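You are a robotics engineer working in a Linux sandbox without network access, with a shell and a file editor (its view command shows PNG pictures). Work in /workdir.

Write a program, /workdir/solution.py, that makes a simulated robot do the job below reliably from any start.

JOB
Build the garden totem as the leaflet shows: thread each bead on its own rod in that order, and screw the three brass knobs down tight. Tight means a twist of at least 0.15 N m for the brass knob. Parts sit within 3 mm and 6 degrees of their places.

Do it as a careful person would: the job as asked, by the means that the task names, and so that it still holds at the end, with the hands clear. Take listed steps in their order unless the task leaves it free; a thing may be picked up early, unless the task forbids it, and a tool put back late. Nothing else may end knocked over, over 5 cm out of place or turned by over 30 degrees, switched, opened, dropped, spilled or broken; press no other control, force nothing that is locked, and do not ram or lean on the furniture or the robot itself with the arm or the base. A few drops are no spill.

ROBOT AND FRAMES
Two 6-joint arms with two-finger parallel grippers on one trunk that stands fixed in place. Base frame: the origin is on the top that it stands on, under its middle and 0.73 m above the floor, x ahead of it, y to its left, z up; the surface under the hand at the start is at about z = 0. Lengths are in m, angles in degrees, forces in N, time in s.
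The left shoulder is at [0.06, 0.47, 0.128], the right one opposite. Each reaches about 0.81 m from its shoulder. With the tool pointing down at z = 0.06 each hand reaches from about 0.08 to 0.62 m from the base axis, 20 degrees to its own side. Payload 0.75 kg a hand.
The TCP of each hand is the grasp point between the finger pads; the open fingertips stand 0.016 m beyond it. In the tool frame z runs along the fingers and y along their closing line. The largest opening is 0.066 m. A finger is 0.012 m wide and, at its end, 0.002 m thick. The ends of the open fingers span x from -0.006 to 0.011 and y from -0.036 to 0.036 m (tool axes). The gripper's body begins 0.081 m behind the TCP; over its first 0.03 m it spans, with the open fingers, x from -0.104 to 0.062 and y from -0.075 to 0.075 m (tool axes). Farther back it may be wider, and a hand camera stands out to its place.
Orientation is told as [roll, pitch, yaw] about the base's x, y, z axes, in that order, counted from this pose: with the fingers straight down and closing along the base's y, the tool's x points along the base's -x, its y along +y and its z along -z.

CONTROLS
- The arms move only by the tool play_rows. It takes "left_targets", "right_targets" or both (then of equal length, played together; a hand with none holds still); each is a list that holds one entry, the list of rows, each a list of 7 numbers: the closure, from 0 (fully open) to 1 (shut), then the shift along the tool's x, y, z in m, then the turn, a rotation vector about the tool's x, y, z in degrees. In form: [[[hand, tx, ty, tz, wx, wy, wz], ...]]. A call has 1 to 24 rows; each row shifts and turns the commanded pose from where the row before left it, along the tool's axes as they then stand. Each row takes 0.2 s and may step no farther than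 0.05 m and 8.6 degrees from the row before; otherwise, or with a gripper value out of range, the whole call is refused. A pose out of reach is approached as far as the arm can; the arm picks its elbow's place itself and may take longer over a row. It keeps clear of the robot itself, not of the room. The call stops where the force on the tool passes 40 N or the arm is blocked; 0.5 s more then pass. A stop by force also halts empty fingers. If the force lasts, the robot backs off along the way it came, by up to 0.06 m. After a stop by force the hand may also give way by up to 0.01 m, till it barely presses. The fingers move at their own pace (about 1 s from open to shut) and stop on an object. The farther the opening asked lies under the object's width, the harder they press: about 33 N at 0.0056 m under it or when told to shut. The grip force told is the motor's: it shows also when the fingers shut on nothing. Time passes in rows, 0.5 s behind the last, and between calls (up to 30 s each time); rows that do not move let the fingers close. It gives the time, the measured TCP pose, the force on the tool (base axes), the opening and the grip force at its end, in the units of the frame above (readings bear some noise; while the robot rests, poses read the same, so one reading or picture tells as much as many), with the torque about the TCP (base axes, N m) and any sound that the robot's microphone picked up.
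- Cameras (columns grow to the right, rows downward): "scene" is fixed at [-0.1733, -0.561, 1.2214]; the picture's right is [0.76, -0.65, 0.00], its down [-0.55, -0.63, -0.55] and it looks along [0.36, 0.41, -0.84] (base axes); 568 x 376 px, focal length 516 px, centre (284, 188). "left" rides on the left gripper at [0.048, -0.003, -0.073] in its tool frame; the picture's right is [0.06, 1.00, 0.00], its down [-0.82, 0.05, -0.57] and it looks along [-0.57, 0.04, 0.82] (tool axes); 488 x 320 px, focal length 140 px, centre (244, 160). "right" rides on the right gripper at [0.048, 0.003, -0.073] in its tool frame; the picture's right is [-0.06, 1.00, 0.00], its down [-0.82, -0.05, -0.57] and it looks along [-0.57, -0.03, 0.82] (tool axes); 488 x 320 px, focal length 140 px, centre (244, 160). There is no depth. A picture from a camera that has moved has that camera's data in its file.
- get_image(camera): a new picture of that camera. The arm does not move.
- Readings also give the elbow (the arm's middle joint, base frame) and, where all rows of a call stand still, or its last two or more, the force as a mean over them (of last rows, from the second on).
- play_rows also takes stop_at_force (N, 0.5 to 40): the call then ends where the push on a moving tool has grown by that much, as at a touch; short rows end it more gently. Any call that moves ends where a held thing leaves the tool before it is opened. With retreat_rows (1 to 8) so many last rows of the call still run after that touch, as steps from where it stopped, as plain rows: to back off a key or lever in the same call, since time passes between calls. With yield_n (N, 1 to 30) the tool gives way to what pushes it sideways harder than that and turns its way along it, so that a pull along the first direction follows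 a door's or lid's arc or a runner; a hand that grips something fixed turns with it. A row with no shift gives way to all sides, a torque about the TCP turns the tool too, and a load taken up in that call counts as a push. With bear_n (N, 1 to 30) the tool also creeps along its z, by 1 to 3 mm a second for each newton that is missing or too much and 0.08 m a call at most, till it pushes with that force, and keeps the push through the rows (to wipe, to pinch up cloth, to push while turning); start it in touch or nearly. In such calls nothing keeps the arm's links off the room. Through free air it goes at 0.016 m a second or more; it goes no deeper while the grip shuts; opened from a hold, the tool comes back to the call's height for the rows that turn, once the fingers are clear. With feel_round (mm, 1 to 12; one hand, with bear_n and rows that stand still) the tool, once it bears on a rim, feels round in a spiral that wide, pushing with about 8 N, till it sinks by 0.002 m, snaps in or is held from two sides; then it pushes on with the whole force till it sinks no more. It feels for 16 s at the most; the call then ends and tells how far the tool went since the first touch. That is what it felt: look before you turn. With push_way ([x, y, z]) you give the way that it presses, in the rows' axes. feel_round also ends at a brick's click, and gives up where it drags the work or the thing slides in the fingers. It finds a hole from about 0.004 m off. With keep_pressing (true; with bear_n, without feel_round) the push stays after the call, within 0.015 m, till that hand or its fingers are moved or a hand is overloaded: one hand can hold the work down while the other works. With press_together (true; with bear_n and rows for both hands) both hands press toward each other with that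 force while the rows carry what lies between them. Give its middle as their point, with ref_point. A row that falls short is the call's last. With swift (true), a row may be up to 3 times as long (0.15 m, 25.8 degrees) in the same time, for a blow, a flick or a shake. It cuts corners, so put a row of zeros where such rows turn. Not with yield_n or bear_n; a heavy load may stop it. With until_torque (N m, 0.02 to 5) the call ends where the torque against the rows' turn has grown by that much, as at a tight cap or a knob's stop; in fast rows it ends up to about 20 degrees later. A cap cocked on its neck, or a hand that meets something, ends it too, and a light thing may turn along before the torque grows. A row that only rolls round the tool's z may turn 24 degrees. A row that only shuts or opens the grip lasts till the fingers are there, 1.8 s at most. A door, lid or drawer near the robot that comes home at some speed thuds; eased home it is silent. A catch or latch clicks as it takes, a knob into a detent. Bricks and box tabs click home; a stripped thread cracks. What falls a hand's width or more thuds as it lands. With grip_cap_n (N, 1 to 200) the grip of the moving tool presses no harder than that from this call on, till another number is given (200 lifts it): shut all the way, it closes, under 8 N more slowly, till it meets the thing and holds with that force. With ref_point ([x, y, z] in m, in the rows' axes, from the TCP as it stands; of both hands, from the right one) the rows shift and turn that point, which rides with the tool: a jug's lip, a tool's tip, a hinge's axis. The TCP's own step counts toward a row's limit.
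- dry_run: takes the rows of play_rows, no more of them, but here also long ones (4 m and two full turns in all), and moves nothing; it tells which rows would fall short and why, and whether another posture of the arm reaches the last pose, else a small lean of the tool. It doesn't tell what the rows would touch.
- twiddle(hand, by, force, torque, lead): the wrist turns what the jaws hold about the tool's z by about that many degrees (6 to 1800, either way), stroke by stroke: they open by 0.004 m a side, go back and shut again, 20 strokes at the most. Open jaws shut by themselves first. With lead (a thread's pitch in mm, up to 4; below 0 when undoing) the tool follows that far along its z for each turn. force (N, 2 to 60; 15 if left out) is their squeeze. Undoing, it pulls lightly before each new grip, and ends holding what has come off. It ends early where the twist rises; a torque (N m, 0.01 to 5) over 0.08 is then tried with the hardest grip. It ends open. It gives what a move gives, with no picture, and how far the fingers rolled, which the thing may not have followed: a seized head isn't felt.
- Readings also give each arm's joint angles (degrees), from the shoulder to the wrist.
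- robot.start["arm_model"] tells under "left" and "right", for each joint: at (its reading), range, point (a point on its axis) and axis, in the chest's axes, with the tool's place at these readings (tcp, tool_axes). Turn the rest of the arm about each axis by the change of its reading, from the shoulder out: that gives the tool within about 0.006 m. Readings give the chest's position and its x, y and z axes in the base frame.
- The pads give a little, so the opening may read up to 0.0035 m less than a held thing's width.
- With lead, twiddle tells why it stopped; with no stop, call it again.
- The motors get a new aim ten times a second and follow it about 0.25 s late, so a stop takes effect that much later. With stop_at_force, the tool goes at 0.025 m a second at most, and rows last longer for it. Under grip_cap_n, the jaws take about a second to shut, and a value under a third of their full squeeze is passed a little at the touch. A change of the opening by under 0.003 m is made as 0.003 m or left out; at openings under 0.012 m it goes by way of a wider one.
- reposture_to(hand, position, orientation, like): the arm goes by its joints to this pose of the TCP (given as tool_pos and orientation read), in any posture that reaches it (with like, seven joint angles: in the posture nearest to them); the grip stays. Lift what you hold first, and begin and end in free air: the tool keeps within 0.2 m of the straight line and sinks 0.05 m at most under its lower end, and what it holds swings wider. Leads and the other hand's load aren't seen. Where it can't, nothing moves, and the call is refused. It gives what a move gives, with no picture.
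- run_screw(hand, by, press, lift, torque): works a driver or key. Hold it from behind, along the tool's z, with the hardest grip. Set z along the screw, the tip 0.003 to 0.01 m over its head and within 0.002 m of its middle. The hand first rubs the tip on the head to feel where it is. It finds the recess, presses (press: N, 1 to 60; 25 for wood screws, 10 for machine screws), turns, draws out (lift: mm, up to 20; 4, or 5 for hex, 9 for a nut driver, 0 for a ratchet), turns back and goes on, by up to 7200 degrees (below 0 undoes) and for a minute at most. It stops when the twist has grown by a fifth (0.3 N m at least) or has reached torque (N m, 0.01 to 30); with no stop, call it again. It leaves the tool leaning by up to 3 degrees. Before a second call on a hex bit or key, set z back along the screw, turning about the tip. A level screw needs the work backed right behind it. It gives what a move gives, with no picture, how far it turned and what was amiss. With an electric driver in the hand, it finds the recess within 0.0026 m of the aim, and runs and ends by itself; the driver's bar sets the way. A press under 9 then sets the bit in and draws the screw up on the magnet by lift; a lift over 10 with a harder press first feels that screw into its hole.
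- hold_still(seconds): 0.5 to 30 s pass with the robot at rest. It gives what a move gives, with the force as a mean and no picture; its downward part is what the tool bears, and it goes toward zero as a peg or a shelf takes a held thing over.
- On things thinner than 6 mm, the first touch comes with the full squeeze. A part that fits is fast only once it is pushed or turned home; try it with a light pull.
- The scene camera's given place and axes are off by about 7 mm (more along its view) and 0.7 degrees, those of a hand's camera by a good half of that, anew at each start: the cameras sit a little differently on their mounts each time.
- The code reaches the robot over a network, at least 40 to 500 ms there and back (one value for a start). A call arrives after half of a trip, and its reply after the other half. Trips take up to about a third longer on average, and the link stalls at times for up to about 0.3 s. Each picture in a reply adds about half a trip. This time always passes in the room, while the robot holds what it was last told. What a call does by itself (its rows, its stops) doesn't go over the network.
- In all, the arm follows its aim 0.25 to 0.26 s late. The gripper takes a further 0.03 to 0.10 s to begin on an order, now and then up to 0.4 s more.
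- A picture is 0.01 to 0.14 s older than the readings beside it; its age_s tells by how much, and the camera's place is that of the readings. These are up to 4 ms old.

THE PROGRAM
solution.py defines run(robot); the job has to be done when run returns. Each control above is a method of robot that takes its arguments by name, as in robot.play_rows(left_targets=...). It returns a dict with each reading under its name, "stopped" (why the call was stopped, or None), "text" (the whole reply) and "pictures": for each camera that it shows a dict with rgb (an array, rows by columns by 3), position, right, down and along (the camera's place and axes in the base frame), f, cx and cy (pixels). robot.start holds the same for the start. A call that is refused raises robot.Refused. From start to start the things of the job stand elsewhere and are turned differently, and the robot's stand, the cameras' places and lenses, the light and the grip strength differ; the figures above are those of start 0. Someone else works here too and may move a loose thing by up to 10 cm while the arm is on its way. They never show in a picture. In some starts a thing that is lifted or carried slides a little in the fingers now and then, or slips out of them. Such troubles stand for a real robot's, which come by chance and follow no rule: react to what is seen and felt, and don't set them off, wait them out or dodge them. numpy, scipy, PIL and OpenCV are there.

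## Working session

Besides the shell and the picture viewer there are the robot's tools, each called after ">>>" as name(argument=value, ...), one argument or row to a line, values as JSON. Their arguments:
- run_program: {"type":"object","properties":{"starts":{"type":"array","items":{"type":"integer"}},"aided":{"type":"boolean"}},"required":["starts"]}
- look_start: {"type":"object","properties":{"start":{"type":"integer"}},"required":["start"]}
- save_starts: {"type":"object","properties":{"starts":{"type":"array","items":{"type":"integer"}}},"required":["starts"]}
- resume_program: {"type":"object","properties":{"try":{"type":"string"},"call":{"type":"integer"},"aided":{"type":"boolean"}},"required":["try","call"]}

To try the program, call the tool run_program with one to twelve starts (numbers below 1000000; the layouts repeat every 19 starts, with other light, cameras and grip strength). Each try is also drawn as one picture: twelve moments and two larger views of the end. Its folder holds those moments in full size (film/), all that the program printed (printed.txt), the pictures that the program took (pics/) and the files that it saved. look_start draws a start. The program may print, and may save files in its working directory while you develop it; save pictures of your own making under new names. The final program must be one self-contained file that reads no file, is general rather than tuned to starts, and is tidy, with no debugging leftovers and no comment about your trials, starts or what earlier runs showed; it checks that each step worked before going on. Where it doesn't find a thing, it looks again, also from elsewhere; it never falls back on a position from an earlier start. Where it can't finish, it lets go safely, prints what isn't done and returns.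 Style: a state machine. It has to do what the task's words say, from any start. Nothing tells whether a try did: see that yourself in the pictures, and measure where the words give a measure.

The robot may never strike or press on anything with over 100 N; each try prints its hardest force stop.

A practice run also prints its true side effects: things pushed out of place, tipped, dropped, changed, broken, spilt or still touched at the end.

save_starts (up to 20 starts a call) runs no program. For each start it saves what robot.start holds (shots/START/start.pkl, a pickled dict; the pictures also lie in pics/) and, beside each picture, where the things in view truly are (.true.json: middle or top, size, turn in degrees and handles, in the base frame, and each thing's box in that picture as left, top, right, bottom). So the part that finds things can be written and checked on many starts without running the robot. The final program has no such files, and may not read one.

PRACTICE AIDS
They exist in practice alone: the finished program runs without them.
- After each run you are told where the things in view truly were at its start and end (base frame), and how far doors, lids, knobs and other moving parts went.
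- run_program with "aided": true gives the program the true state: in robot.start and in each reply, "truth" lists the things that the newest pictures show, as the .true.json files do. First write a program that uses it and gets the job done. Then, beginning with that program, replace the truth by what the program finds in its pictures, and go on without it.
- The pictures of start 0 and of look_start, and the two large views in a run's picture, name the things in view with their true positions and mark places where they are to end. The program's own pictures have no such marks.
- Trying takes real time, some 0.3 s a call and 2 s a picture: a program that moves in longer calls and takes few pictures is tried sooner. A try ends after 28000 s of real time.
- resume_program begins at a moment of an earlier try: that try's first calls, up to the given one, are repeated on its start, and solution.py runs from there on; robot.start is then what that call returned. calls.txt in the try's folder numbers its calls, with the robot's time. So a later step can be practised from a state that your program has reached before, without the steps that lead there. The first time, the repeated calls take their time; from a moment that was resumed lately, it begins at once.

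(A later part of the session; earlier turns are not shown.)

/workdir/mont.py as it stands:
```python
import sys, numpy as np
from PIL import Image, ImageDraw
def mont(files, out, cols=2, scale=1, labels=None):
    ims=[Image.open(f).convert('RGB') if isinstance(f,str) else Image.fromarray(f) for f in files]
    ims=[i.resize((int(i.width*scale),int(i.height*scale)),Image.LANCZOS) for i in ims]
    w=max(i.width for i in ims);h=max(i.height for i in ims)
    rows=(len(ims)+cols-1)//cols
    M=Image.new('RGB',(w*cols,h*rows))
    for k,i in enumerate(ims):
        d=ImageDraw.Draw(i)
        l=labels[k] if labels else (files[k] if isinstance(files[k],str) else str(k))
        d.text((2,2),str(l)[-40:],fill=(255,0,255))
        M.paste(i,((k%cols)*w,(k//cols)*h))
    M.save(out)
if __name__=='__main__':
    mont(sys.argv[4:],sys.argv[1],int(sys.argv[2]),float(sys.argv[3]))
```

>>> run_program(
  starts=[19,23,24,25,26,27,28,29,30,31,32,33],
  aided=true,
)

```text
start 19: the program crashed; ended at 3 s after 2 calls; force stops 0; side effects: none; picture: runs/009_start19/film.png
truly, at the start (base frame, m): totem base middle [0.285, 0.023, 0.101], turned 35.0 degrees; disc bead middle [0.35, 0.349, 0.021], turned 90.0 degrees; round bead middle [0.237, -0.252, 0.026], turned -128.0 degrees; tapered bead middle [0.237, -0.386, 0.012], turned 77.0 degrees; disc bead middle [0.469, 0.267, 0.021], turned 86.0 degrees; barrel bead middle [0.193, 0.289, 0.018], turned -10.0 degrees; barrel bead middle [0.284, 0.233, 0.025], turned -95.0 degrees; disc bead middle [0.478, -0.151, 0.021], turned 4.0 degrees; round bead middle [0.295, -0.173, 0.026], turned -4.0 degrees; tapered bead middle [0.255, 0.302, 0.024], turned -101.0 degrees; disc bead middle [0.496,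 -0.241, 0.018], turned -74.0 degrees; round bead middle [0.421, -0.35, 0.026], turned -24.0 degrees; round bead middle [0.35, 0.267, 0.026], turned 90.0 degrees; disc bead middle [0.442, 0.386, 0.021], turned 93.0 degrees; tapered bead middle [0.343, -0.327, 0.024], turned -17.0 degrees; barrel bead middle [0.418, -0.297, 0.025], turned -87.0 degrees
truly, at the end (base frame, m): totem base middle [0.285, 0.023, 0.101], turned 35.0 degrees; disc bead middle [0.35, 0.349, 0.021], turned 90.0 degrees; round bead middle [0.237, -0.252, 0.026], turned -128.0 degrees; tapered bead middle [0.237, -0.386, 0.012], turned 77.0 degrees; disc bead middle [0.469, 0.267, 0.021], turned 86.0 degrees; barrel bead middle [0.193, 0.289, 0.018], turned -10.0 degrees; barrel bead middle [0.284, 0.233, 0.025], turned -95.0 degrees; disc bead middle [0.478, -0.151, 0.021], turned 4.0 degrees; round bead middle [0.295, -0.173, 0.026], turned -4.0 degrees; tapered bead middle [0.255, 0.302, 0.024], turned -101.0 degrees; disc bead middle [0.496, -0.241, 0.018], turned -74.0 degrees; round bead middle [0.421, -0.35, 0.026], turned -24.0 degrees; round bead middle [0.35, 0.267, 0.026], turned 90.0 degrees; disc bead middle [0.442, 0.386, 0.021], turned 93.0 degrees; tapered bead middle [0.343, -0.327, 0.024], turned -17.0 degrees; barrel bead middle [0.418, -0.297, 0.025], turned -87.0 degrees
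Traceback (most recent call last):
  File "solution.py", line 151, in run
    qgo(a,ik(a.h,(a.p+0.15*(SH[a.h]-a.p))*[1,1,0]+[0,0,0.27],a.R))
    ~~~^^^^^^^^^^^^^^^^^^^^^^^^^^^^^^^^^^^^^^^^^^^^^^^^^^^^^^^^^^^
  File "solution.py", line 143, in qgo
    P=[fk(a.h,q0+(q-q0)*i/n) for i in range(n+1)]
                  ~^~~
TypeError: unsupported operand type(s) for -: 'float' and 'NoneType'

start 23: the program ran to its end; ended at 76 s after 55 calls; force stops 0; side effects: none; picture: runs/009_start23/film.png
truly, at the start (base frame, m): totem base middle [0.275, -0.01, 0.101], turned 35.0 degrees; disc bead middle [0.305, 0.356, 0.021], turned -1.0 degrees; round bead middle [0.29, -0.345, 0.026], turned -178.0 degrees; tapered bead middle [0.23, -0.287, 0.024], turned -17.0 degrees; disc bead middle [0.339, 0.188, 0.021], turned -107.0 degrees; barrel bead middle [0.287, 0.293, 0.025], turned 154.0 degrees; disc bead middle [0.44, -0.155, 0.021], turned 90.0 degrees; round bead middle [0.465, -0.223, 0.026], turned 103.0 degrees; tapered bead middle [0.228, 0.359, 0.024], turned -114.0 degrees; disc bead middle [0.444, -0.298, 0.021], turned -169.0 degrees; round bead middle [0.371, -0.249, 0.026], turned -46.0 degrees; round bead middle [0.35, 0.267, 0.026], turned 90.0 degrees; disc bead middle [0.445, 0.352, 0.021], turned 19.0 degrees; tapered bead middle [0.325, -0.159, 0.024], turned 165.0 degrees; barrel bead middle [0.429, -0.394, 0.015], turned -1.0 degrees; tapered bead middle [0.5, 0.196, 0.018], turned -15.0 degrees
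truly, at the end (base frame, m): totem base middle [0.275, -0.01, 0.101], turned 35.0 degrees; disc bead middle [0.305, 0.356, 0.021], turned -1.0 degrees; round bead middle [0.29, -0.345, 0.026], turned -178.0 degrees; tapered bead middle [0.23, -0.287, 0.024], turned -17.0 degrees; disc bead middle [0.339, 0.188, 0.021], turned -107.0 degrees; barrel bead middle [0.181, 0.296, 0.015], turned -90.0 degrees; barrel bead middle [0.287, 0.293, 0.025], turned 154.0 degrees; disc bead middle [0.44, -0.155, 0.021], turned 90.0 degrees; round bead middle [0.465, -0.223, 0.026], turned 103.0 degrees; tapered bead middle [0.228, 0.359, 0.024], turned -114.0 degrees; disc bead middle [0.444, -0.298, 0.021], turned -169.0 degrees; round bead middle [0.371, -0.249, 0.026], turned -46.0 degrees; round bead middle [0.35, 0.267, 0.026], turned 90.0 degrees; disc bead middle [0.445, 0.352, 0.021], turned 19.0 degrees; tapered bead middle [0.325, -0.159, 0.024], turned 165.0 degrees; barrel bead middle [0.429, -0.394, 0.015], turned -1.0 degrees

start 24: the program ran to its end; ended at 64 s after 55 calls; force stops 0; side effects: none; picture: runs/009_start24/film.png
truly, at the start (base frame, m): totem base middle [0.269, 0.019, 0.1], turned 175.0 degrees; disc bead middle [0.35, 0.349, 0.021], turned 90.0 degrees; round bead middle [0.214, -0.357, 0.026], turned -123.0 degrees; tapered bead middle [0.277, -0.39, 0.012], turned 2.0 degrees; disc bead middle [0.472, 0.314, 0.021], turned 168.0 degrees; barrel bead middle [0.193, 0.111, 0.018], turned -73.0 degrees; barrel bead middle [0.266, 0.237, 0.025], turned 102.0 degrees; disc bead middle [0.46, -0.126, 0.021], turned -88.0 degrees; round bead middle [0.292, -0.216, 0.026], turned -59.0 degrees; tapered bead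 middle [0.282, 0.339, 0.024], turned -60.0 degrees; disc bead middle [0.44, -0.237, 0.021], turned 90.0 degrees; round bead middle [0.35, -0.237, 0.026], turned 90.0 degrees; round bead middle [0.344, 0.238, 0.026], turned -53.0 degrees; disc bead middle [0.2, 0.4, 0.016], turned 104.0 degrees; tapered bead middle [0.245, -0.09, 0.024], turned 11.0 degrees; barrel bead middle [0.426, -0.331, 0.025], turned 160.0 degrees
truly, at the end (base frame, m): totem base middle [0.269, 0.019, 0.1], turned 175.0 degrees; disc bead middle [0.35, 0.349, 0.021], turned 90.0 degrees; round bead middle [0.214, -0.357, 0.026], turned -123.0 degrees; tapered bead middle [0.277, -0.39, 0.012], turned 2.0 degrees; disc bead middle [0.472, 0.314, 0.021], turned 168.0 degrees; barrel bead middle [0.193, 0.111, 0.018], turned -73.0 degrees; barrel bead middle [0.266, 0.237, 0.025], turned 102.0 degrees; disc bead middle [0.46, -0.126, 0.021], turned -88.0 degrees; round bead middle [0.292, -0.216, 0.026], turned -59.0 degrees; tapered bead middle [0.282, 0.339, 0.024], turned -60.0 degrees; disc bead middle [0.44, -0.237, 0.021], turned 90.0 degrees; round bead middle [0.35, -0.237, 0.026], turned 90.0 degrees; round bead middle [0.344, 0.238, 0.026], turned -53.0 degrees; disc bead middle [0.2, 0.4, 0.016], turned 104.0 degrees; tapered bead middle [0.245, -0.09, 0.024], turned 11.0 degrees; barrel bead middle [0.426, -0.331, 0.025], turned 160.0 degrees

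start 25: the program ran to its end; ended at 60 s after 55 calls; force stops 0; side effects: none; picture: runs/009_start25/film.png
truly, at the start (base frame, m): totem base middle [0.254, 0.02, 0.101], turned 110.0 degrees; disc bead middle [0.35, 0.349, 0.021], turned 90.0 degrees; round bead middle [0.267, -0.393, 0.014], turned 156.0 degrees; tapered bead middle [0.19, -0.297, 0.013], turned 88.0 degrees; disc bead middle [0.43, 0.318, 0.021], turned 176.0 degrees; barrel bead middle [0.195, 0.181, 0.018], turned -129.0 degrees; barrel bead middle [0.303, 0.265, 0.025], turned -96.0 degrees; disc bead middle [0.44, -0.155, 0.021], turned 90.0 degrees; round bead middle [0.291, -0.202, 0.026], turned -135.0 degrees; tapered bead middle [0.282, 0.327, 0.024], turned -75.0 degrees; disc bead middle [0.498, -0.252, 0.017], turned -127.0 degrees; round bead middle [0.398, -0.257, 0.026], turned -65.0 degrees; round bead middle [0.35, 0.267, 0.026], turned 90.0 degrees; disc bead middle [0.35, 0.185, 0.021], turned 90.0 degrees; tapered bead middle [0.346, -0.33, 0.024], turned 42.0 degrees; barrel bead middle [0.44, -0.332, 0.025], turned 39.0 degrees
truly, at the end (base frame, m): totem base middle [0.254, 0.02, 0.101], turned 110.0 degrees; disc bead middle [0.35, 0.349, 0.021], turned 90.0 degrees; round bead middle [0.267, -0.393, 0.014], turned 156.0 degrees; tapered bead middle [0.19, -0.297, 0.013], turned 88.0 degrees; disc bead middle [0.43, 0.318, 0.021], turned 176.0 degrees; barrel bead middle [0.195, 0.181, 0.018], turned -129.0 degrees; barrel bead middle [0.303, 0.265, 0.025], turned -96.0 degrees; disc bead middle [0.44, -0.155, 0.021], turned 90.0 degrees; round bead middle [0.291, -0.202, 0.026], turned -135.0 degrees; tapered bead middle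 [0.282, 0.327, 0.024], turned -75.0 degrees; disc bead middle [0.498, -0.252, 0.017], turned -127.0 degrees; round bead middle [0.398, -0.257, 0.026], turned -65.0 degrees; round bead middle [0.35, 0.267, 0.026], turned 90.0 degrees; disc bead middle [0.35, 0.185, 0.021], turned 90.0 degrees; tapered bead middle [0.346, -0.33, 0.024], turned 42.0 degrees; barrel bead middle [0.44, -0.332, 0.025], turned 39.0 degrees

start 26: the program ran to its end; ended at 70 s after 55 calls; force stops 0; side effects: none; picture: runs/009_start26/film.png
truly, at the start (base frame, m): totem base middle [0.204, 0.024, 0.1], turned -170.0 degrees; disc bead middle [0.3, 0.349, 0.021], turned 90.0 degrees; round bead middle [0.242, -0.358, 0.026], turned 109.0 degrees; tapered bead middle [0.149, -0.247, 0.018], turned -171.0 degrees; disc bead middle [0.418, 0.38, 0.021], turned -131.0 degrees; barrel bead middle [0.18, 0.185, 0.025], turned 60.0 degrees; barrel bead middle [0.228, 0.244, 0.025], turned -18.0 degrees; disc bead middle [0.374, -0.138, 0.021], turned 124.0 degrees; round bead middle [0.37, -0.348, 0.026], turned -155.0 degrees; tapered bead middle [0.198, 0.356, 0.024], turned -79.0 degrees; disc bead middle [0.39, -0.279, 0.021], turned 89.0 degrees; round bead middle [0.282, -0.24, 0.026], turned 116.0 degrees; round bead middle [0.303, 0.242, 0.026], turned -177.0 degrees; disc bead middle [0.3, 0.185, 0.021], turned 90.0 degrees; tapered bead middle [0.251, -0.154, 0.024], turned 44.0 degrees; barrel bead middle [0.3, -0.319, 0.025], turned 90.0 degrees
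truly, at the end (base frame, m): totem base middle [0.204, 0.024, 0.1], turned -170.0 degrees; disc bead middle [0.3, 0.349, 0.021], turned 90.0 degrees; round bead middle [0.242, -0.358, 0.026], turned 109.0 degrees; tapered bead middle [0.149, -0.247, 0.018], turned -171.0 degrees; disc bead middle [0.418, 0.38, 0.021], turned -131.0 degrees; barrel bead middle [0.18, 0.185, 0.025], turned 60.0 degrees; barrel bead middle [0.228, 0.244, 0.025], turned -18.0 degrees; disc bead middle [0.374, -0.138, 0.021], turned 124.0 degrees; round bead middle [0.37, -0.348, 0.026], turned -155.0 degrees; tapered bead middle [0.198, 0.356, 0.024], turned -79.0 degrees; disc bead middle [0.39, -0.279, 0.021], turned 89.0 degrees; round bead middle [0.282, -0.24, 0.026], turned 116.0 degrees; round bead middle [0.303, 0.242, 0.026], turned -177.0 degrees; disc bead middle [0.3, 0.185, 0.021], turned 90.0 degrees; tapered bead middle [0.251, -0.154, 0.024], turned 44.0 degrees; barrel bead middle [0.3, -0.319, 0.025], turned 90.0 degrees

start 27: the program crashed; ended at 3 s after 2 calls; force stops 0; side effects: none; picture: runs/009_start27/film.png
truly, at the start (base frame, m): totem base middle [0.31, 0.065, 0.101], turned -90.0 degrees; disc bead middle [0.314, 0.388, 0.021], turned -144.0 degrees; round bead middle [0.169, -0.202, 0.014], turned 170.0 degrees; tapered bead middle [0.183, -0.315, 0.012], turned 138.0 degrees; disc bead middle [0.456, 0.37, 0.021], turned -53.0 degrees; barrel bead middle [0.212, 0.198, 0.025], turned -24.0 degrees; barrel bead middle [0.218, 0.347, 0.025], turned 3.0 degrees; disc bead middle [0.41, -0.083, 0.021], turned -25.0 degrees; round bead middle [0.26, -0.105, 0.026], turned 90.0 degrees; tapered bead middle [0.226,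 0.423, 0.024], turned 150.0 degrees; disc bead middle [0.327, -0.309, 0.021], turned -14.0 degrees; round bead middle [0.318, -0.126, 0.026], turned 175.0 degrees; round bead middle [0.35, 0.317, 0.026], turned 90.0 degrees; disc bead middle [0.35, 0.235, 0.021], turned 90.0 degrees; tapered bead middle [0.436, -0.261, 0.024], turned 88.0 degrees; barrel bead middle [0.364, -0.195, 0.025], turned -114.0 degrees
truly, at the end (base frame, m): totem base middle [0.31, 0.065, 0.101], turned -90.0 degrees; disc bead middle [0.314, 0.388, 0.021], turned -144.0 degrees; round bead middle [0.169, -0.202, 0.014], turned 170.0 degrees; tapered bead middle [0.183, -0.315, 0.012], turned 138.0 degrees; disc bead middle [0.456, 0.37, 0.021], turned -53.0 degrees; barrel bead middle [0.212, 0.198, 0.025], turned -24.0 degrees; barrel bead middle [0.218, 0.347, 0.025], turned 3.0 degrees; disc bead middle [0.41, -0.083, 0.021], turned -25.0 degrees; round bead middle [0.26, -0.105, 0.026], turned 90.0 degrees; tapered bead middle [0.226, 0.423, 0.024], turned 150.0 degrees; disc bead middle [0.327, -0.309, 0.021], turned -14.0 degrees; round bead middle [0.318, -0.126, 0.026], turned 175.0 degrees; round bead middle [0.35, 0.317, 0.026], turned 90.0 degrees; disc bead middle [0.35, 0.235, 0.021], turned 90.0 degrees; tapered bead middle [0.436, -0.261, 0.024], turned 88.0 degrees; barrel bead middle [0.364, -0.195, 0.025], turned -114.0 degrees
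Traceback (most recent call last):
  File "solution.py", line 151, in run
    qgo(a,ik(a.h,(a.p+0.15*(SH[a.h]-a.p))*[1,1,0]+[0,0,0.27],a.R))
    ~~~^^^^^^^^^^^^^^^^^^^^^^^^^^^^^^^^^^^^^^^^^^^^^^^^^^^^^^^^^^^
  File "solution.py", line 143, in qgo
    P=[fk(a.h,q0+(q-q0)*i/n) for i in range(n+1)]
                  ~^~~
TypeError: unsupported operand type(s) for -: 'float' and 'NoneType'

start 28: the program ran to its end; ended at 74 s after 55 calls; force stops 0; side effects: none; picture: runs/009_start28/film.png
truly, at the start (base frame, m): totem base middle [0.31, 0.015, 0.101], turned -90.0 degrees; disc bead middle [0.327, 0.378, 0.021], turned -83.0 degrees; round bead middle [0.26, -0.319, 0.026], turned 90.0 degrees; tapered bead middle [0.29, -0.262, 0.024], turned -101.0 degrees; disc bead middle [0.472, 0.267, 0.021], turned 1.0 degrees; barrel bead middle [0.213, 0.226, 0.025], turned 80.0 degrees; barrel bead middle [0.26, 0.267, 0.025], turned 90.0 degrees; disc bead middle [0.455, -0.138, 0.021], turned -84.0 degrees; round bead middle [0.373, -0.258, 0.026], turned 170.0 degrees; tapered bead middle [0.231, 0.331, 0.024], turned -54.0 degrees; disc bead middle [0.467, -0.286, 0.021], turned 116.0 degrees; round bead middle [0.32, -0.173, 0.026], turned 15.0 degrees; round bead middle [0.343, 0.285, 0.026], turned -152.0 degrees; disc bead middle [0.35, 0.185, 0.021], turned 90.0 degrees; tapered bead middle [0.323, -0.377, 0.017], turned 77.0 degrees; barrel bead middle [0.392, -0.328, 0.025], turned -44.0 degrees
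truly, at the end (base frame, m): totem base middle [0.31, 0.015, 0.101], turned -90.0 degrees; disc bead middle [0.327, 0.378, 0.021], turned -83.0 degrees; round bead middle [0.26, -0.319, 0.026], turned 90.0 degrees; tapered bead middle [0.29, -0.262, 0.024], turned -101.0 degrees; disc bead middle [0.472, 0.267, 0.021], turned 1.0 degrees; barrel bead middle [0.213, 0.226, 0.025], turned 80.0 degrees; barrel bead middle [0.26, 0.267, 0.025], turned 90.0 degrees; disc bead middle [0.455, -0.138, 0.021], turned -84.0 degrees; round bead middle [0.373, -0.258, 0.026], turned 170.0 degrees; tapered bead middle [0.231, 0.331, 0.024], turned -54.0 degrees; disc bead middle [0.467, -0.286, 0.021], turned 116.0 degrees; round bead middle [0.32, -0.173, 0.026], turned 15.0 degrees; round bead middle [0.343, 0.285, 0.026], turned -152.0 degrees; disc bead middle [0.35, 0.185, 0.021], turned 90.0 degrees; tapered bead middle [0.323, -0.377, 0.017], turned 77.0 degrees; barrel bead middle [0.392, -0.328, 0.025], turned -44.0 degrees

start 29: the program ran to its end; ended at 70 s after 55 calls; force stops 0; side effects: none; picture: runs/009_start29/film.png
truly, at the start (base frame, m): totem base middle [0.31, 0.015, 0.101], turned -90.0 degrees; disc bead middle [0.35, 0.349, 0.021], turned 90.0 degrees; round bead middle [0.188, -0.293, 0.014], turned 14.0 degrees; tapered bead middle [0.251, -0.339, 0.024], turned 9.0 degrees; disc bead middle [0.419, 0.264, 0.021], turned -178.0 degrees; barrel bead middle [0.188, 0.17, 0.013], turned -77.0 degrees; barrel bead middle [0.224, 0.29, 0.025], turned 55.0 degrees; disc bead middle [0.41, -0.023, 0.021], turned -71.0 degrees; round bead middle [0.449, -0.32, 0.026], turned 142.0 degrees; tapered bead middle [0.26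, 0.349, 0.024], turned 90.0 degrees; disc bead middle [0.345, -0.32, 0.021], turned 59.0 degrees; round bead middle [0.455, -0.222, 0.026], turned 176.0 degrees; round bead middle [0.35, 0.267, 0.026], turned 90.0 degrees; disc bead middle [0.439, 0.351, 0.021], turned -7.0 degrees; tapered bead middle [0.364, -0.21, 0.024], turned -107.0 degrees; barrel bead middle [0.274, -0.17, 0.025], turned -136.0 degrees
truly, at the end (base frame, m): totem base middle [0.31, 0.015, 0.101], turned -90.0 degrees; disc bead middle [0.35, 0.349, 0.021], turned 90.0 degrees; round bead middle [0.188, -0.293, 0.014], turned 14.0 degrees; tapered bead middle [0.251, -0.339, 0.024], turned 9.0 degrees; disc bead middle [0.419, 0.264, 0.021], turned -178.0 degrees; barrel bead middle [0.188, 0.17, 0.013], turned -77.0 degrees; barrel bead middle [0.224, 0.29, 0.025], turned 55.0 degrees; disc bead middle [0.41, -0.023, 0.021], turned -71.0 degrees; round bead middle [0.449, -0.32, 0.026], turned 142.0 degrees; tapered bead middle [0.26, 0.349, 0.024], turned 90.0 degrees; disc bead middle [0.345, -0.32, 0.021], turned 59.0 degrees; round bead middle [0.455, -0.222, 0.026], turned 176.0 degrees; round bead middle [0.35, 0.267, 0.026], turned 90.0 degrees; disc bead middle [0.439, 0.351, 0.021], turned -7.0 degrees; tapered bead middle [0.364, -0.21, 0.024], turned -107.0 degrees; barrel bead middle [0.274, -0.17, 0.025], turned -136.0 degrees

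start 30: the program ran to its end; ended at 69 s after 55 calls; force stops 0; side effects: none; picture: runs/009_start30/film.png
truly, at the start (base frame, m): totem base middle [0.217, 0.024, 0.101], turned 42.0 degrees; disc bead middle [0.3, 0.349, 0.021], turned 90.0 degrees; round bead middle [0.199, -0.393, 0.014], turned 164.0 degrees; tapered bead middle [0.134, -0.316, 0.012], turned 102.0 degrees; disc bead middle [0.407, 0.346, 0.021], turned -151.0 degrees; barrel bead middle [0.138, 0.262, 0.013], turned -42.0 degrees; barrel bead middle [0.21, 0.267, 0.025], turned 90.0 degrees; disc bead middle [0.419, -0.17, 0.021], turned -156.0 degrees; round bead middle [0.21, -0.155, 0.026], turned 90.0 degrees; tapered bead middle [0.207, 0.379, 0.024], turned -114.0 degrees; disc bead middle [0.365, -0.324, 0.021], turned 10.0 degrees; round bead middle [0.272, -0.304, 0.026], turned 73.0 degrees; round bead middle [0.281, 0.275, 0.026], turned 164.0 degrees; disc bead middle [0.259, 0.186, 0.021], turned -136.0 degrees; tapered bead middle [0.313, -0.234, 0.024], turned 148.0 degrees; barrel bead middle [0.477, -0.311, 0.015], turned -86.0 degrees
truly, at the end (base frame, m): totem base middle [0.217, 0.024, 0.101], turned 42.0 degrees; disc bead middle [0.3, 0.349, 0.021], turned 90.0 degrees; round bead middle [0.199, -0.393, 0.014], turned 164.0 degrees; tapered bead middle [0.134, -0.316, 0.012], turned 102.0 degrees; disc bead middle [0.407, 0.346, 0.021], turned -151.0 degrees; barrel bead middle [0.138, 0.262, 0.013], turned -42.0 degrees; barrel bead middle [0.21, 0.267, 0.025], turned 90.0 degrees; disc bead middle [0.419, -0.17, 0.021], turned -156.0 degrees; round bead middle [0.21, -0.155, 0.026], turned 90.0 degrees; tapered bead middle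 [0.207, 0.379, 0.024], turned -114.0 degrees; disc bead middle [0.365, -0.324, 0.021], turned 10.0 degrees; round bead middle [0.272, -0.304, 0.026], turned 73.0 degrees; round bead middle [0.281, 0.275, 0.026], turned 164.0 degrees; disc bead middle [0.259, 0.186, 0.021], turned -136.0 degrees; tapered bead middle [0.313, -0.234, 0.024], turned 148.0 degrees; barrel bead middle [0.477, -0.311, 0.015], turned -86.0 degrees

start 31: the program ran to its end; ended at 63 s after 55 calls; force stops 0; side effects: none; picture: runs/009_start31/film.png
truly, at the start (base frame, m): totem base middle [0.31, 0.065, 0.101], turned -90.0 degrees; disc bead middle [0.306, 0.425, 0.021], turned -30.0 degrees; round bead middle [0.179, -0.263, 0.014], turned 78.0 degrees; tapered bead middle [0.241, -0.338, 0.012], turned 43.0 degrees; disc bead middle [0.438, 0.389, 0.021], turned 13.0 degrees; barrel bead middle [0.18, 0.249, 0.013], turned -55.0 degrees; barrel bead middle [0.263, 0.342, 0.025], turned 169.0 degrees; disc bead middle [0.44, -0.105, 0.021], turned 90.0 degrees; round bead middle [0.299, -0.126, 0.026], turned -75.0 degrees; tapered bead middle [0.219, 0.408, 0.024], turned 70.0 degrees; disc bead middle [0.374, -0.181, 0.021], turned -5.0 degrees; round bead middle [0.458, -0.306, 0.026], turned 68.0 degrees; round bead middle [0.35, 0.303, 0.026], turned 158.0 degrees; disc bead middle [0.35, 0.235, 0.021], turned 90.0 degrees; tapered bead middle [0.339, -0.252, 0.024], turned 17.0 degrees; barrel bead middle [0.458, -0.228, 0.025], turned 24.0 degrees
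truly, at the end (base frame, m): totem base middle [0.31, 0.065, 0.101], turned -90.0 degrees; disc bead middle [0.306, 0.425, 0.021], turned -30.0 degrees; round bead middle [0.179, -0.263, 0.014], turned 78.0 degrees; tapered bead middle [0.241, -0.338, 0.012], turned 43.0 degrees; disc bead middle [0.438, 0.389, 0.021], turned 13.0 degrees; barrel bead middle [0.18, 0.249, 0.013], turned -55.0 degrees; barrel bead middle [0.263, 0.342, 0.025], turned 169.0 degrees; disc bead middle [0.44, -0.105, 0.021], turned 90.0 degrees; round bead middle [0.299, -0.126, 0.026], turned -75.0 degrees; tapered bead middle [0.219, 0.408, 0.024], turned 70.0 degrees; disc bead middle [0.374, -0.181, 0.021], turned -5.0 degrees; round bead middle [0.458, -0.306, 0.026], turned 68.0 degrees; round bead middle [0.35, 0.303, 0.026], turned 158.0 degrees; disc bead middle [0.35, 0.235, 0.021], turned 90.0 degrees; tapered bead middle [0.339, -0.252, 0.024], turned 17.0 degrees; barrel bead middle [0.458, -0.228, 0.025], turned 24.0 degrees

start 32: the program ran to its end; ended at 90 s after 55 calls; force stops 0; side effects: none; picture: runs/009_start32/film.png
truly, at the start (base frame, m): totem base middle [0.26, -0.023, 0.1], turned 29.0 degrees; disc bead middle [0.35, 0.349, 0.021], turned 90.0 degrees; round bead middle [0.298, -0.362, 0.026], turned -165.0 degrees; tapered bead middle [0.285, -0.298, 0.024], turned -100.0 degrees; disc bead middle [0.464, 0.325, 0.021], turned 44.0 degrees; barrel bead middle [0.22, 0.112, 0.025], turned 70.0 degrees; barrel bead middle [0.251, 0.274, 0.025], turned -126.0 degrees; disc bead middle [0.458, -0.086, 0.021], turned -48.0 degrees; round bead middle [0.26, -0.155, 0.026], turned 90.0 degrees; tapered bead middle [0.26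, 0.349, 0.024], turned 90.0 degrees; disc bead middle [0.486, -0.241, 0.021], turned -107.0 degrees; round bead middle [0.321, -0.225, 0.026], turned -124.0 degrees; round bead middle [0.35, 0.267, 0.026], turned 90.0 degrees; disc bead middle [0.35, 0.185, 0.021], turned 90.0 degrees; tapered bead middle [0.421, -0.328, 0.024], turned -177.0 degrees; barrel bead middle [0.348, -0.284, 0.025], turned 32.0 degrees
truly, at the end (base frame, m): totem base middle [0.26, -0.023, 0.1], turned 29.0 degrees; disc bead middle [0.35, 0.349, 0.021], turned 90.0 degrees; round bead middle [0.298, -0.362, 0.026], turned -165.0 degrees; tapered bead middle [0.285, -0.298, 0.024], turned -100.0 degrees; disc bead middle [0.464, 0.325, 0.021], turned 44.0 degrees; barrel bead middle [0.251, 0.274, 0.025], turned -126.0 degrees; disc bead middle [0.458, -0.086, 0.021], turned -48.0 degrees; round bead middle [0.26, -0.155, 0.026], turned 90.0 degrees; tapered bead middle [0.26, 0.349, 0.024], turned 90.0 degrees; disc bead middle [0.486, -0.241, 0.021], turned -107.0 degrees; round bead middle [0.321, -0.225, 0.026], turned -124.0 degrees; round bead middle [0.35, 0.267, 0.026], turned 90.0 degrees; disc bead middle [0.35, 0.185, 0.021], turned 90.0 degrees; tapered bead middle [0.421, -0.328, 0.024], turned -177.0 degrees; barrel bead middle [0.348, -0.284, 0.025], turned 32.0 degrees; tapered bead middle [0.418, 0.192, 0.024], turned -72.0 degrees

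start 33: the program ran to its end; ended at 84 s after 55 calls; force stops 0; side effects: none; picture: runs/009_start33/film.png
truly, at the start (base frame, m): totem base middle [0.31, 0.065, 0.101], turned -90.0 degrees; disc bead middle [0.349, 0.415, 0.021], turned -148.0 degrees; round bead middle [0.169, -0.208, 0.014], turned 30.0 degrees; tapered bead middle [0.191, -0.294, 0.014], turned -124.0 degrees; disc bead middle [0.44, 0.317, 0.021], turned 90.0 degrees; barrel bead middle [0.211, 0.318, 0.025], turned -71.0 degrees; barrel bead middle [0.26, 0.317, 0.025], turned 90.0 degrees; disc bead middle [0.432, -0.097, 0.021], turned 113.0 degrees; round bead middle [0.45, -0.312, 0.026], turned 144.0 degrees; tapered bead middle [0.255, 0.416, 0.024], turned 178.0 degrees; disc bead middle [0.44, -0.187, 0.021], turned 90.0 degrees; round bead middle [0.274, -0.094, 0.026], turned 66.0 degrees; round bead middle [0.35, 0.317, 0.026], turned 90.0 degrees; disc bead middle [0.35, 0.235, 0.021], turned 90.0 degrees; tapered bead middle [0.313, -0.181, 0.024], turned 50.0 degrees; barrel bead middle [0.393, -0.284, 0.025], turned -175.0 degrees
truly, at the end (base frame, m): totem base middle [0.31, 0.065, 0.101], turned -90.0 degrees; disc bead middle [0.349, 0.415, 0.021], turned -148.0 degrees; round bead middle [0.169, -0.208, 0.014], turned 30.0 degrees; tapered bead middle [0.191, -0.294, 0.014], turned -124.0 degrees; disc bead middle [0.44, 0.317, 0.021], turned 90.0 degrees; barrel bead middle [0.211, 0.318, 0.025], turned -71.0 degrees; barrel bead middle [0.26, 0.317, 0.025], turned 90.0 degrees; disc bead middle [0.432, -0.097, 0.021], turned 113.0 degrees; round bead middle [0.45, -0.312, 0.026], turned 144.0 degrees; tapered bead middle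 [0.255, 0.416, 0.024], turned 178.0 degrees; disc bead middle [0.44, -0.187, 0.021], turned 90.0 degrees; round bead middle [0.274, -0.094, 0.026], turned 66.0 degrees; round bead middle [0.35, 0.317, 0.026], turned 90.0 degrees; disc bead middle [0.35, 0.235, 0.021], turned 90.0 degrees; tapered bead middle [0.313, -0.181, 0.024], turned 50.0 degrees; barrel bead middle [0.393, -0.284, 0.025], turned -175.0 degrees
```

>>> run_program(
  starts=[34,35,36,37],
  aided=true,
)

```text
start 34: the program ran to its end; ended at 82 s after 55 calls; force stops 0; side effects: none; picture: runs/010_start34/film.png
truly, at the start (base frame, m): totem base middle [0.256, -0.04, 0.1], turned 146.0 degrees; disc bead middle [0.35, 0.349, 0.021], turned 90.0 degrees; round bead middle [0.25, -0.416, 0.014], turned -116.0 degrees; tapered bead middle [0.237, -0.244, 0.024], turned -49.0 degrees; disc bead middle [0.476, 0.361, 0.021], turned 35.0 degrees; barrel bead middle [0.26, 0.267, 0.025], turned 90.0 degrees; disc bead middle [0.496, -0.143, 0.018], turned -179.0 degrees; round bead middle [0.334, -0.36, 0.026], turned 27.0 degrees; tapered bead middle [0.247, 0.375, 0.024], turned 157.0 degrees; round bead middle [0.344, -0.294, 0.026], turned 173.0 degrees; round bead middle [0.314, 0.276, 0.026], turned -21.0 degrees; disc bead middle [0.389, 0.267, 0.021], turned 138.0 degrees; tapered bead middle [0.342, -0.176, 0.024], turned 178.0 degrees; barrel bead middle [0.42, -0.355, 0.025], turned -38.0 degrees; tapered bead middle [0.48, 0.048, 0.024], turned 100.0 degrees; brass knob middle [0.488, -0.002, 0.023], turned 175.0 degrees
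truly, at the end (base frame, m): totem base middle [0.256, -0.04, 0.1], turned 146.0 degrees; disc bead middle [0.35, 0.349, 0.021], turned 90.0 degrees; round bead middle [0.25, -0.416, 0.014], turned -116.0 degrees; tapered bead middle [0.237, -0.244, 0.024], turned -49.0 degrees; disc bead middle [0.476, 0.361, 0.021], turned 35.0 degrees; barrel bead middle [0.168, 0.17, 0.013], turned 4.0 degrees; barrel bead middle [0.26, 0.267, 0.025], turned 90.0 degrees; disc bead middle [0.496, -0.143, 0.018], turned -179.0 degrees; round bead middle [0.334, -0.36, 0.026], turned 27.0 degrees; tapered bead middle [0.247, 0.375, 0.024], turned 157.0 degrees; disc bead middle [0.498, -0.318, 0.017], turned 51.0 degrees; round bead middle [0.344, -0.294, 0.026], turned 173.0 degrees; round bead middle [0.314, 0.276, 0.026], turned -21.0 degrees; disc bead middle [0.389, 0.267, 0.021], turned 138.0 degrees; tapered bead middle [0.342, -0.176, 0.024], turned 178.0 degrees; barrel bead middle [0.42, -0.355, 0.025], turned -38.0 degrees

start 35: the program ran to its end; ended at 75 s after 55 calls; force stops 0; side effects: none; picture: runs/010_start35/film.png
truly, at the start (base frame, m): totem base middle [0.31, 0.015, 0.101], turned -90.0 degrees; disc bead middle [0.316, 0.366, 0.021], turned 66.0 degrees; round bead middle [0.25, -0.351, 0.026], turned -105.0 degrees; tapered bead middle [0.295, -0.263, 0.024], turned 178.0 degrees; disc bead middle [0.478, 0.262, 0.021], turned -25.0 degrees; barrel bead middle [0.211, 0.279, 0.025], turned 17.0 degrees; barrel bead middle [0.26, 0.267, 0.025], turned 90.0 degrees; disc bead middle [0.466, -0.076, 0.021], turned 136.0 degrees; round bead middle [0.286, -0.178, 0.026], turned 170.0 degrees; tapered bead middle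 [0.216, 0.349, 0.024], turned 119.0 degrees; disc bead middle [0.48, -0.326, 0.021], turned 166.0 degrees; round bead middle [0.351, -0.268, 0.026], turned -166.0 degrees; round bead middle [0.315, 0.295, 0.026], turned -168.0 degrees; disc bead middle [0.427, 0.352, 0.021], turned 27.0 degrees; tapered bead middle [0.35, -0.155, 0.024], turned 90.0 degrees; barrel bead middle [0.396, -0.35, 0.025], turned 21.0 degrees
truly, at the end (base frame, m): totem base middle [0.31, 0.015, 0.101], turned -90.0 degrees; disc bead middle [0.316, 0.366, 0.021], turned 66.0 degrees; round bead middle [0.25, -0.351, 0.026], turned -105.0 degrees; tapered bead middle [0.295, -0.263, 0.024], turned 178.0 degrees; disc bead middle [0.478, 0.262, 0.021], turned -25.0 degrees; barrel bead middle [0.211, 0.279, 0.025], turned 17.0 degrees; barrel bead middle [0.26, 0.267, 0.025], turned 90.0 degrees; disc bead middle [0.466, -0.076, 0.021], turned 136.0 degrees; round bead middle [0.286, -0.178, 0.026], turned 170.0 degrees; tapered bead middle [0.216, 0.349, 0.024], turned 119.0 degrees; disc bead middle [0.48, -0.326, 0.021], turned 166.0 degrees; round bead middle [0.351, -0.268, 0.026], turned -166.0 degrees; round bead middle [0.315, 0.295, 0.026], turned -168.0 degrees; tapered bead middle [0.35, -0.155, 0.024], turned 90.0 degrees; barrel bead middle [0.396, -0.35, 0.025], turned 21.0 degrees; tapered bead middle [0.432, 0.135, 0.024], turned 2.0 degrees

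start 36: the program crashed; ended at 3 s after 2 calls; force stops 0; side effects: none; picture: runs/010_start36/film.png
truly, at the start (base frame, m): totem base middle [0.282, 0.09, 0.1], turned -167.0 degrees; disc bead middle [0.35, 0.399, 0.021], turned 90.0 degrees; round bead middle [0.184, -0.321, 0.014], turned -105.0 degrees; tapered bead middle [0.189, -0.254, 0.012], turned -150.0 degrees; disc bead middle [0.428, 0.376, 0.021], turned 56.0 degrees; barrel bead middle [0.245, 0.284, 0.025], turned -19.0 degrees; disc bead middle [0.44, -0.105, 0.021], turned 90.0 degrees; round bead middle [0.26, -0.105, 0.026], turned 90.0 degrees; tapered bead middle [0.271, 0.426, 0.024], turned -4.0 degrees; disc bead middle [0.425, -0.222, 0.021], turned -6.0 degrees; round bead middle [0.344, -0.239, 0.026], turned -43.0 degrees; round bead middle [0.34, 0.333, 0.026], turned 131.0 degrees; disc bead middle [0.302, 0.217, 0.021], turned -13.0 degrees; tapered bead middle [0.34, -0.122, 0.024], turned -10.0 degrees; barrel bead middle [0.384, -0.309, 0.025], turned -57.0 degrees; tapered bead middle [0.479, 0.271, 0.024], turned 64.0 degrees
truly, at the end (base frame, m): totem base middle [0.282, 0.09, 0.1], turned -167.0 degrees; disc bead middle [0.35, 0.399, 0.021], turned 90.0 degrees; round bead middle [0.184, -0.321, 0.014], turned -105.0 degrees; tapered bead middle [0.189, -0.254, 0.012], turned -150.0 degrees; disc bead middle [0.428, 0.376, 0.021], turned 56.0 degrees; barrel bead middle [0.168, 0.242, 0.013], turned -108.0 degrees; barrel bead middle [0.245, 0.284, 0.025], turned -19.0 degrees; disc bead middle [0.44, -0.105, 0.021], turned 90.0 degrees; round bead middle [0.26, -0.105, 0.026], turned 90.0 degrees; tapered bead middle [0.271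, 0.426, 0.024], turned -4.0 degrees; disc bead middle [0.425, -0.222, 0.021], turned -6.0 degrees; round bead middle [0.344, -0.239, 0.026], turned -43.0 degrees; round bead middle [0.34, 0.333, 0.026], turned 131.0 degrees; disc bead middle [0.302, 0.217, 0.021], turned -13.0 degrees; tapered bead middle [0.34, -0.122, 0.024], turned -10.0 degrees; barrel bead middle [0.384, -0.309, 0.025], turned -57.0 degrees
Traceback (most recent call last):
  File "solution.py", line 151, in run
    qgo(a,ik(a.h,(a.p+0.15*(SH[a.h]-a.p))*[1,1,0]+[0,0,0.27],a.R))
    ~~~^^^^^^^^^^^^^^^^^^^^^^^^^^^^^^^^^^^^^^^^^^^^^^^^^^^^^^^^^^^
  File "solution.py", line 143, in qgo
    P=[fk(a.h,q0+(q-q0)*i/n) for i in range(n+1)]
                  ~^~~
TypeError: unsupported operand type(s) for -: 'float' and 'NoneType'

start 37: the program ran to its end; ended at 70 s after 55 calls; force stops 0; side effects: none; picture: runs/010_start37/film.png
truly, at the start (base frame, m): totem base middle [0.27, 0.015, 0.101], turned 105.0 degrees; disc bead middle [0.35, 0.349, 0.021], turned 90.0 degrees; round bead middle [0.238, -0.302, 0.026], turned 174.0 degrees; tapered bead middle [0.18, -0.363, 0.012], turned -27.0 degrees; disc bead middle [0.497, 0.314, 0.018], turned 48.0 degrees; barrel bead middle [0.187, 0.292, 0.013], turned 179.0 degrees; barrel bead middle [0.26, 0.267, 0.025], turned 90.0 degrees; disc bead middle [0.477, -0.16, 0.021], turned -177.0 degrees; round bead middle [0.269, -0.205, 0.026], turned -110.0 degrees; tapered bead middle [0.26, 0.349, 0.024], turned 90.0 degrees; disc bead middle [0.337, -0.36, 0.021], turned -7.0 degrees; round bead middle [0.373, -0.221, 0.026], turned -64.0 degrees; round bead middle [0.35, 0.267, 0.026], turned 90.0 degrees; disc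 bead middle [0.35, 0.185, 0.021], turned 90.0 degrees; tapered bead middle [0.35, -0.155, 0.024], turned 90.0 degrees; barrel bead middle [0.435, -0.346, 0.025], turned 159.0 degrees
truly, at the end (base frame, m): totem base middle [0.27, 0.015, 0.101], turned 105.0 degrees; disc bead middle [0.35, 0.349, 0.021], turned 90.0 degrees; round bead middle [0.238, -0.302, 0.026], turned 174.0 degrees; tapered bead middle [0.18, -0.363, 0.012], turned -27.0 degrees; disc bead middle [0.497, 0.314, 0.018], turned 48.0 degrees; barrel bead middle [0.187, 0.292, 0.013], turned 179.0 degrees; barrel bead middle [0.26, 0.267, 0.025], turned 90.0 degrees; disc bead middle [0.477, -0.16, 0.021], turned -177.0 degrees; round bead middle [0.269, -0.205, 0.026], turned -110.0 degrees; tapered bead middle [0.26, 0.349, 0.024], turned 90.0 degrees; disc bead middle [0.337, -0.36, 0.021], turned -7.0 degrees; round bead middle [0.373, -0.221, 0.026], turned -64.0 degrees; round bead middle [0.35, 0.267, 0.026], turned 90.0 degrees; disc bead middle [0.35, 0.185, 0.021], turned 90.0 degrees; tapered bead middle [0.35, -0.155, 0.024], turned 90.0 degrees; barrel bead middle [0.435, -0.346, 0.025], turned 159.0 degrees
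```

```bash
cd /workdir && cat > data.py <<'E'
import glob,pickle,json,numpy as np,os
NAMES=['green disc','white round','brown tapered','blue disc','yellow barrel','blue barrel','yellow disc','green round','white tapered','brown disc','blue round','brown round','white disc','blue tapered','green barrel','yellow tapered']
def surveys():
    out={}
    for f in sorted(glob.glob('runs/00[89]_*/log.pkl')+glob.glob('runs/01[01]_*/log.pkl')):
        out[int(f.split('start')[1].split('/')[0])%19]=f
    return dict(sorted(out.items()))
def truth(L):
    lists=[r['truth'] for r in L if r.get('truth')]
    lists=[t['things'] if isinstance(t,dict) else t for t in lists]
    T=[];edges=set()
    for l in lists:
        ids=[]
        for t in l:
            k=[i for i,u in enumerate(T) if u['name']==t['name'] and np.linalg.norm(np.subtract(u['centre'],t['centre']))<0.012]
            if not k: T.append(t);k=[len(T)-1]
            ids.append(k[0])
        edges|=set(zip(ids,ids[1:]))
    order=[];left=list(range(len(T)))
    while left:
        k=[i for i in left if not any((j,i) in edges for j in left if j!=i)]
        k=k[0] if k else left[0]
        order.append(k);left.remove(k)
    return [T[i] for i in order]
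if __name__=='__main__':
    for n,f in surveys().items():
        T=truth(pickle.load(open(f,'rb')))
        ok=[t['name'].split()[0] for t in T[1:17]]==[x.split()[1] for x in NAMES]
        print(n,len(T),ok,[(*t['centre'],t['tilt']) for t in T if 'knob' in t['name']],[(NAMES[i],t['tilt']) for i,t in enumerate(T[1:17]) if t['tilt']>3],[t['name'] for t in T[20:]])
E
python3 data.py; python3 - <<'E'
import pickle
from mont import mont
L=pickle.load(open('/workdir/runs/009_start30/log.pkl','rb'))
P=[r['pictures']['right']['rgb'] for r in L[1:] if 'right' in r.get('pictures',{})]
mont([p[:240] for p in P],'/workdir/v/a.png',3,1.2)
E
```

```text
1 16 False [] [('white disc', 32), ('blue tapered', 13)] []
2 17 True [] [('white round', 180)] []
3 16 False [] [('blue disc', 22), ('yellow barrel', 90), ('blue tapered', 23)] []
4 17 True [] [('yellow barrel', 90), ('green barrel', 90), ('yellow tapered', 45)] []
5 16 False [] [('yellow barrel', 27), ('white disc', 27)] []
6 16 False [] [('brown tapered', 15), ('yellow barrel', 31), ('brown disc', 30)] []
7 16 False [] [('brown tapered', 42)] []
9 16 False [] [('blue tapered', 40)] []
10 16 False [] [] []
11 16 False [] [('green barrel', 90)] []
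12 16 False [] [] []
13 17 True [] [] []
14 16 False [] [('brown tapered', 16)] []
15 18 True [(0.488, -0.002, 0.023, 0)] [('white round', 180), ('yellow disc', 34), ('brown disc', 30)] []
16 17 True [] [] []
18 16 False [] [('blue disc', 32)] []
```

```bash
cd /workdir && python3 - <<'E'
import pickle
L=pickle.load(open('/workdir/runs/009_start30/log.pkl','rb'))
for r in L[:20]:
    t=r.get('truth')
    print(list(r.get('pictures',{})),type(t),len(t) if t else None, [x['name'][0] for x in t] if isinstance(t,list) else t and list(t))
print(L[-3]['truth'][:2])
E
```

```text
['scene', 'right', 'left'] <class 'list'> 16 ['t', 'd', 'r', 't', 'd', 'b', 'b', 'd', 'r', 't', 'd', 'r', 'r', 'd', 't', 'b']
[] <class 'list'> 16 ['t', 'd', 'r', 't', 'd', 'b', 'b', 'd', 'r', 't', 'd', 'r', 'r', 'd', 't', 'b']
[] <class 'list'> 16 ['t', 'd', 'r', 't', 'd', 'b', 'b', 'd', 'r', 't', 'd', 'r', 'r', 'd', 't', 'b']
[] <class 'list'> 16 ['t', 'd', 'r', 't', 'd', 'b', 'b', 'd', 'r', 't', 'd', 'r', 'r', 'd', 't', 'b']
[] <class 'list'> 16 ['t', 'd', 'r', 't', 'd', 'b', 'b', 'd', 'r', 't', 'd', 'r', 'r', 'd', 't', 'b']
['scene'] <class 'list'> 16 ['t', 'd', 'r', 't', 'd', 'b', 'b', 'd', 'r', 't', 'd', 'r', 'r', 'd', 't', 'b']
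[] <class 'list'> 16 ['t', 'd', 'r', 't', 'd', 'b', 'b', 'd', 'r', 't', 'd', 'r', 'r', 'd', 't', 'b']
['left'] <class 'list'> 16 ['t', 'd', 'r', 't', 'd', 'b', 'b', 'd', 'r', 't', 'd', 'r', 'r', 'd', 't', 'b']
[] <class 'list'> 16 ['t', 'd', 'r', 't', 'd', 'b', 'b', 'd', 'r', 't', 'd', 'r', 'r', 'd', 't', 'b']
['left'] <class 'list'> 16 ['t', 'd', 'r', 't', 'd', 'b', 'b', 'd', 'r', 't', 'd', 'r', 'r', 'd', 't', 'b']
[] <class 'list'> 16 ['t', 'd', 'r', 't', 'd', 'b', 'b', 'd', 'r', 't', 'd', 'r', 'r', 'd', 't', 'b']
['left'] <class 'list'> 16 ['t', 'd', 'r', 't', 'd', 'b', 'b', 'd', 'r', 't', 'd', 'r', 'r', 'd', 't', 'b']
[] <class 'list'> 16 ['t', 'd', 'r', 't', 'd', 'b', 'b', 'd', 'r', 't', 'd', 'r', 'r', 'd', 't', 'b']
['left'] <class 'list'> 16 ['t', 'd', 'r', 't', 'd', 'b', 'b', 'd', 'r', 't', 'd', 'r', 'r', 'd', 't', 'b']
[] <class 'list'> 16 ['t', 'd', 'r', 't', 'd', 'b', 'b', 'd', 'r', 't', 'd', 'r', 'r', 'd', 't', 'b']
['left'] <class 'list'> 16 ['t', 'd', 'r', 't', 'd', 'b', 'b', 'd', 'r', 't', 'd', 'r', 'r', 'd', 't', 'b']
[] <class 'list'> 16 ['t', 'd', 'r', 't', 'd', 'b', 'b', 'd', 'r', 't', 'd', 'r', 'r', 'd', 't', 'b']
['left'] <class 'list'> 16 ['t', 'd', 'r', 't', 'd', 'b', 'b', 'd', 'r', 't', 'd', 'r', 'r', 'd', 't', 'b']
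[] <class 'list'> 16 ['t', 'd', 'r', 't', 'd', 'b', 'b', 'd', 'r', 't', 'd', 'r', 'r', 'd', 't', 'b']
['left'] <class 'list'> 16 ['t', 'd', 'r', 't', 'd', 'b', 'b', 'd', 'r', 't', 'd', 'r', 'r', 'd', 't', 'b']
[{'name': 'totem base', 'centre': [0.217, 0.024, 0.101], 'size': [0.23, 0.09, 0.179], 'yaw': 42.0, 'tilt': 0, 'foot_top_z': [0.012, 0.191]}, {'name': 'disc bead', 'centre': [0.3, 0.349, 0.021], 'size': [0.052, 0.052, 0.017], 'yaw': 90.0, 'tilt': 0, 'foot_top_z': [0.012, 0.029]}]
```

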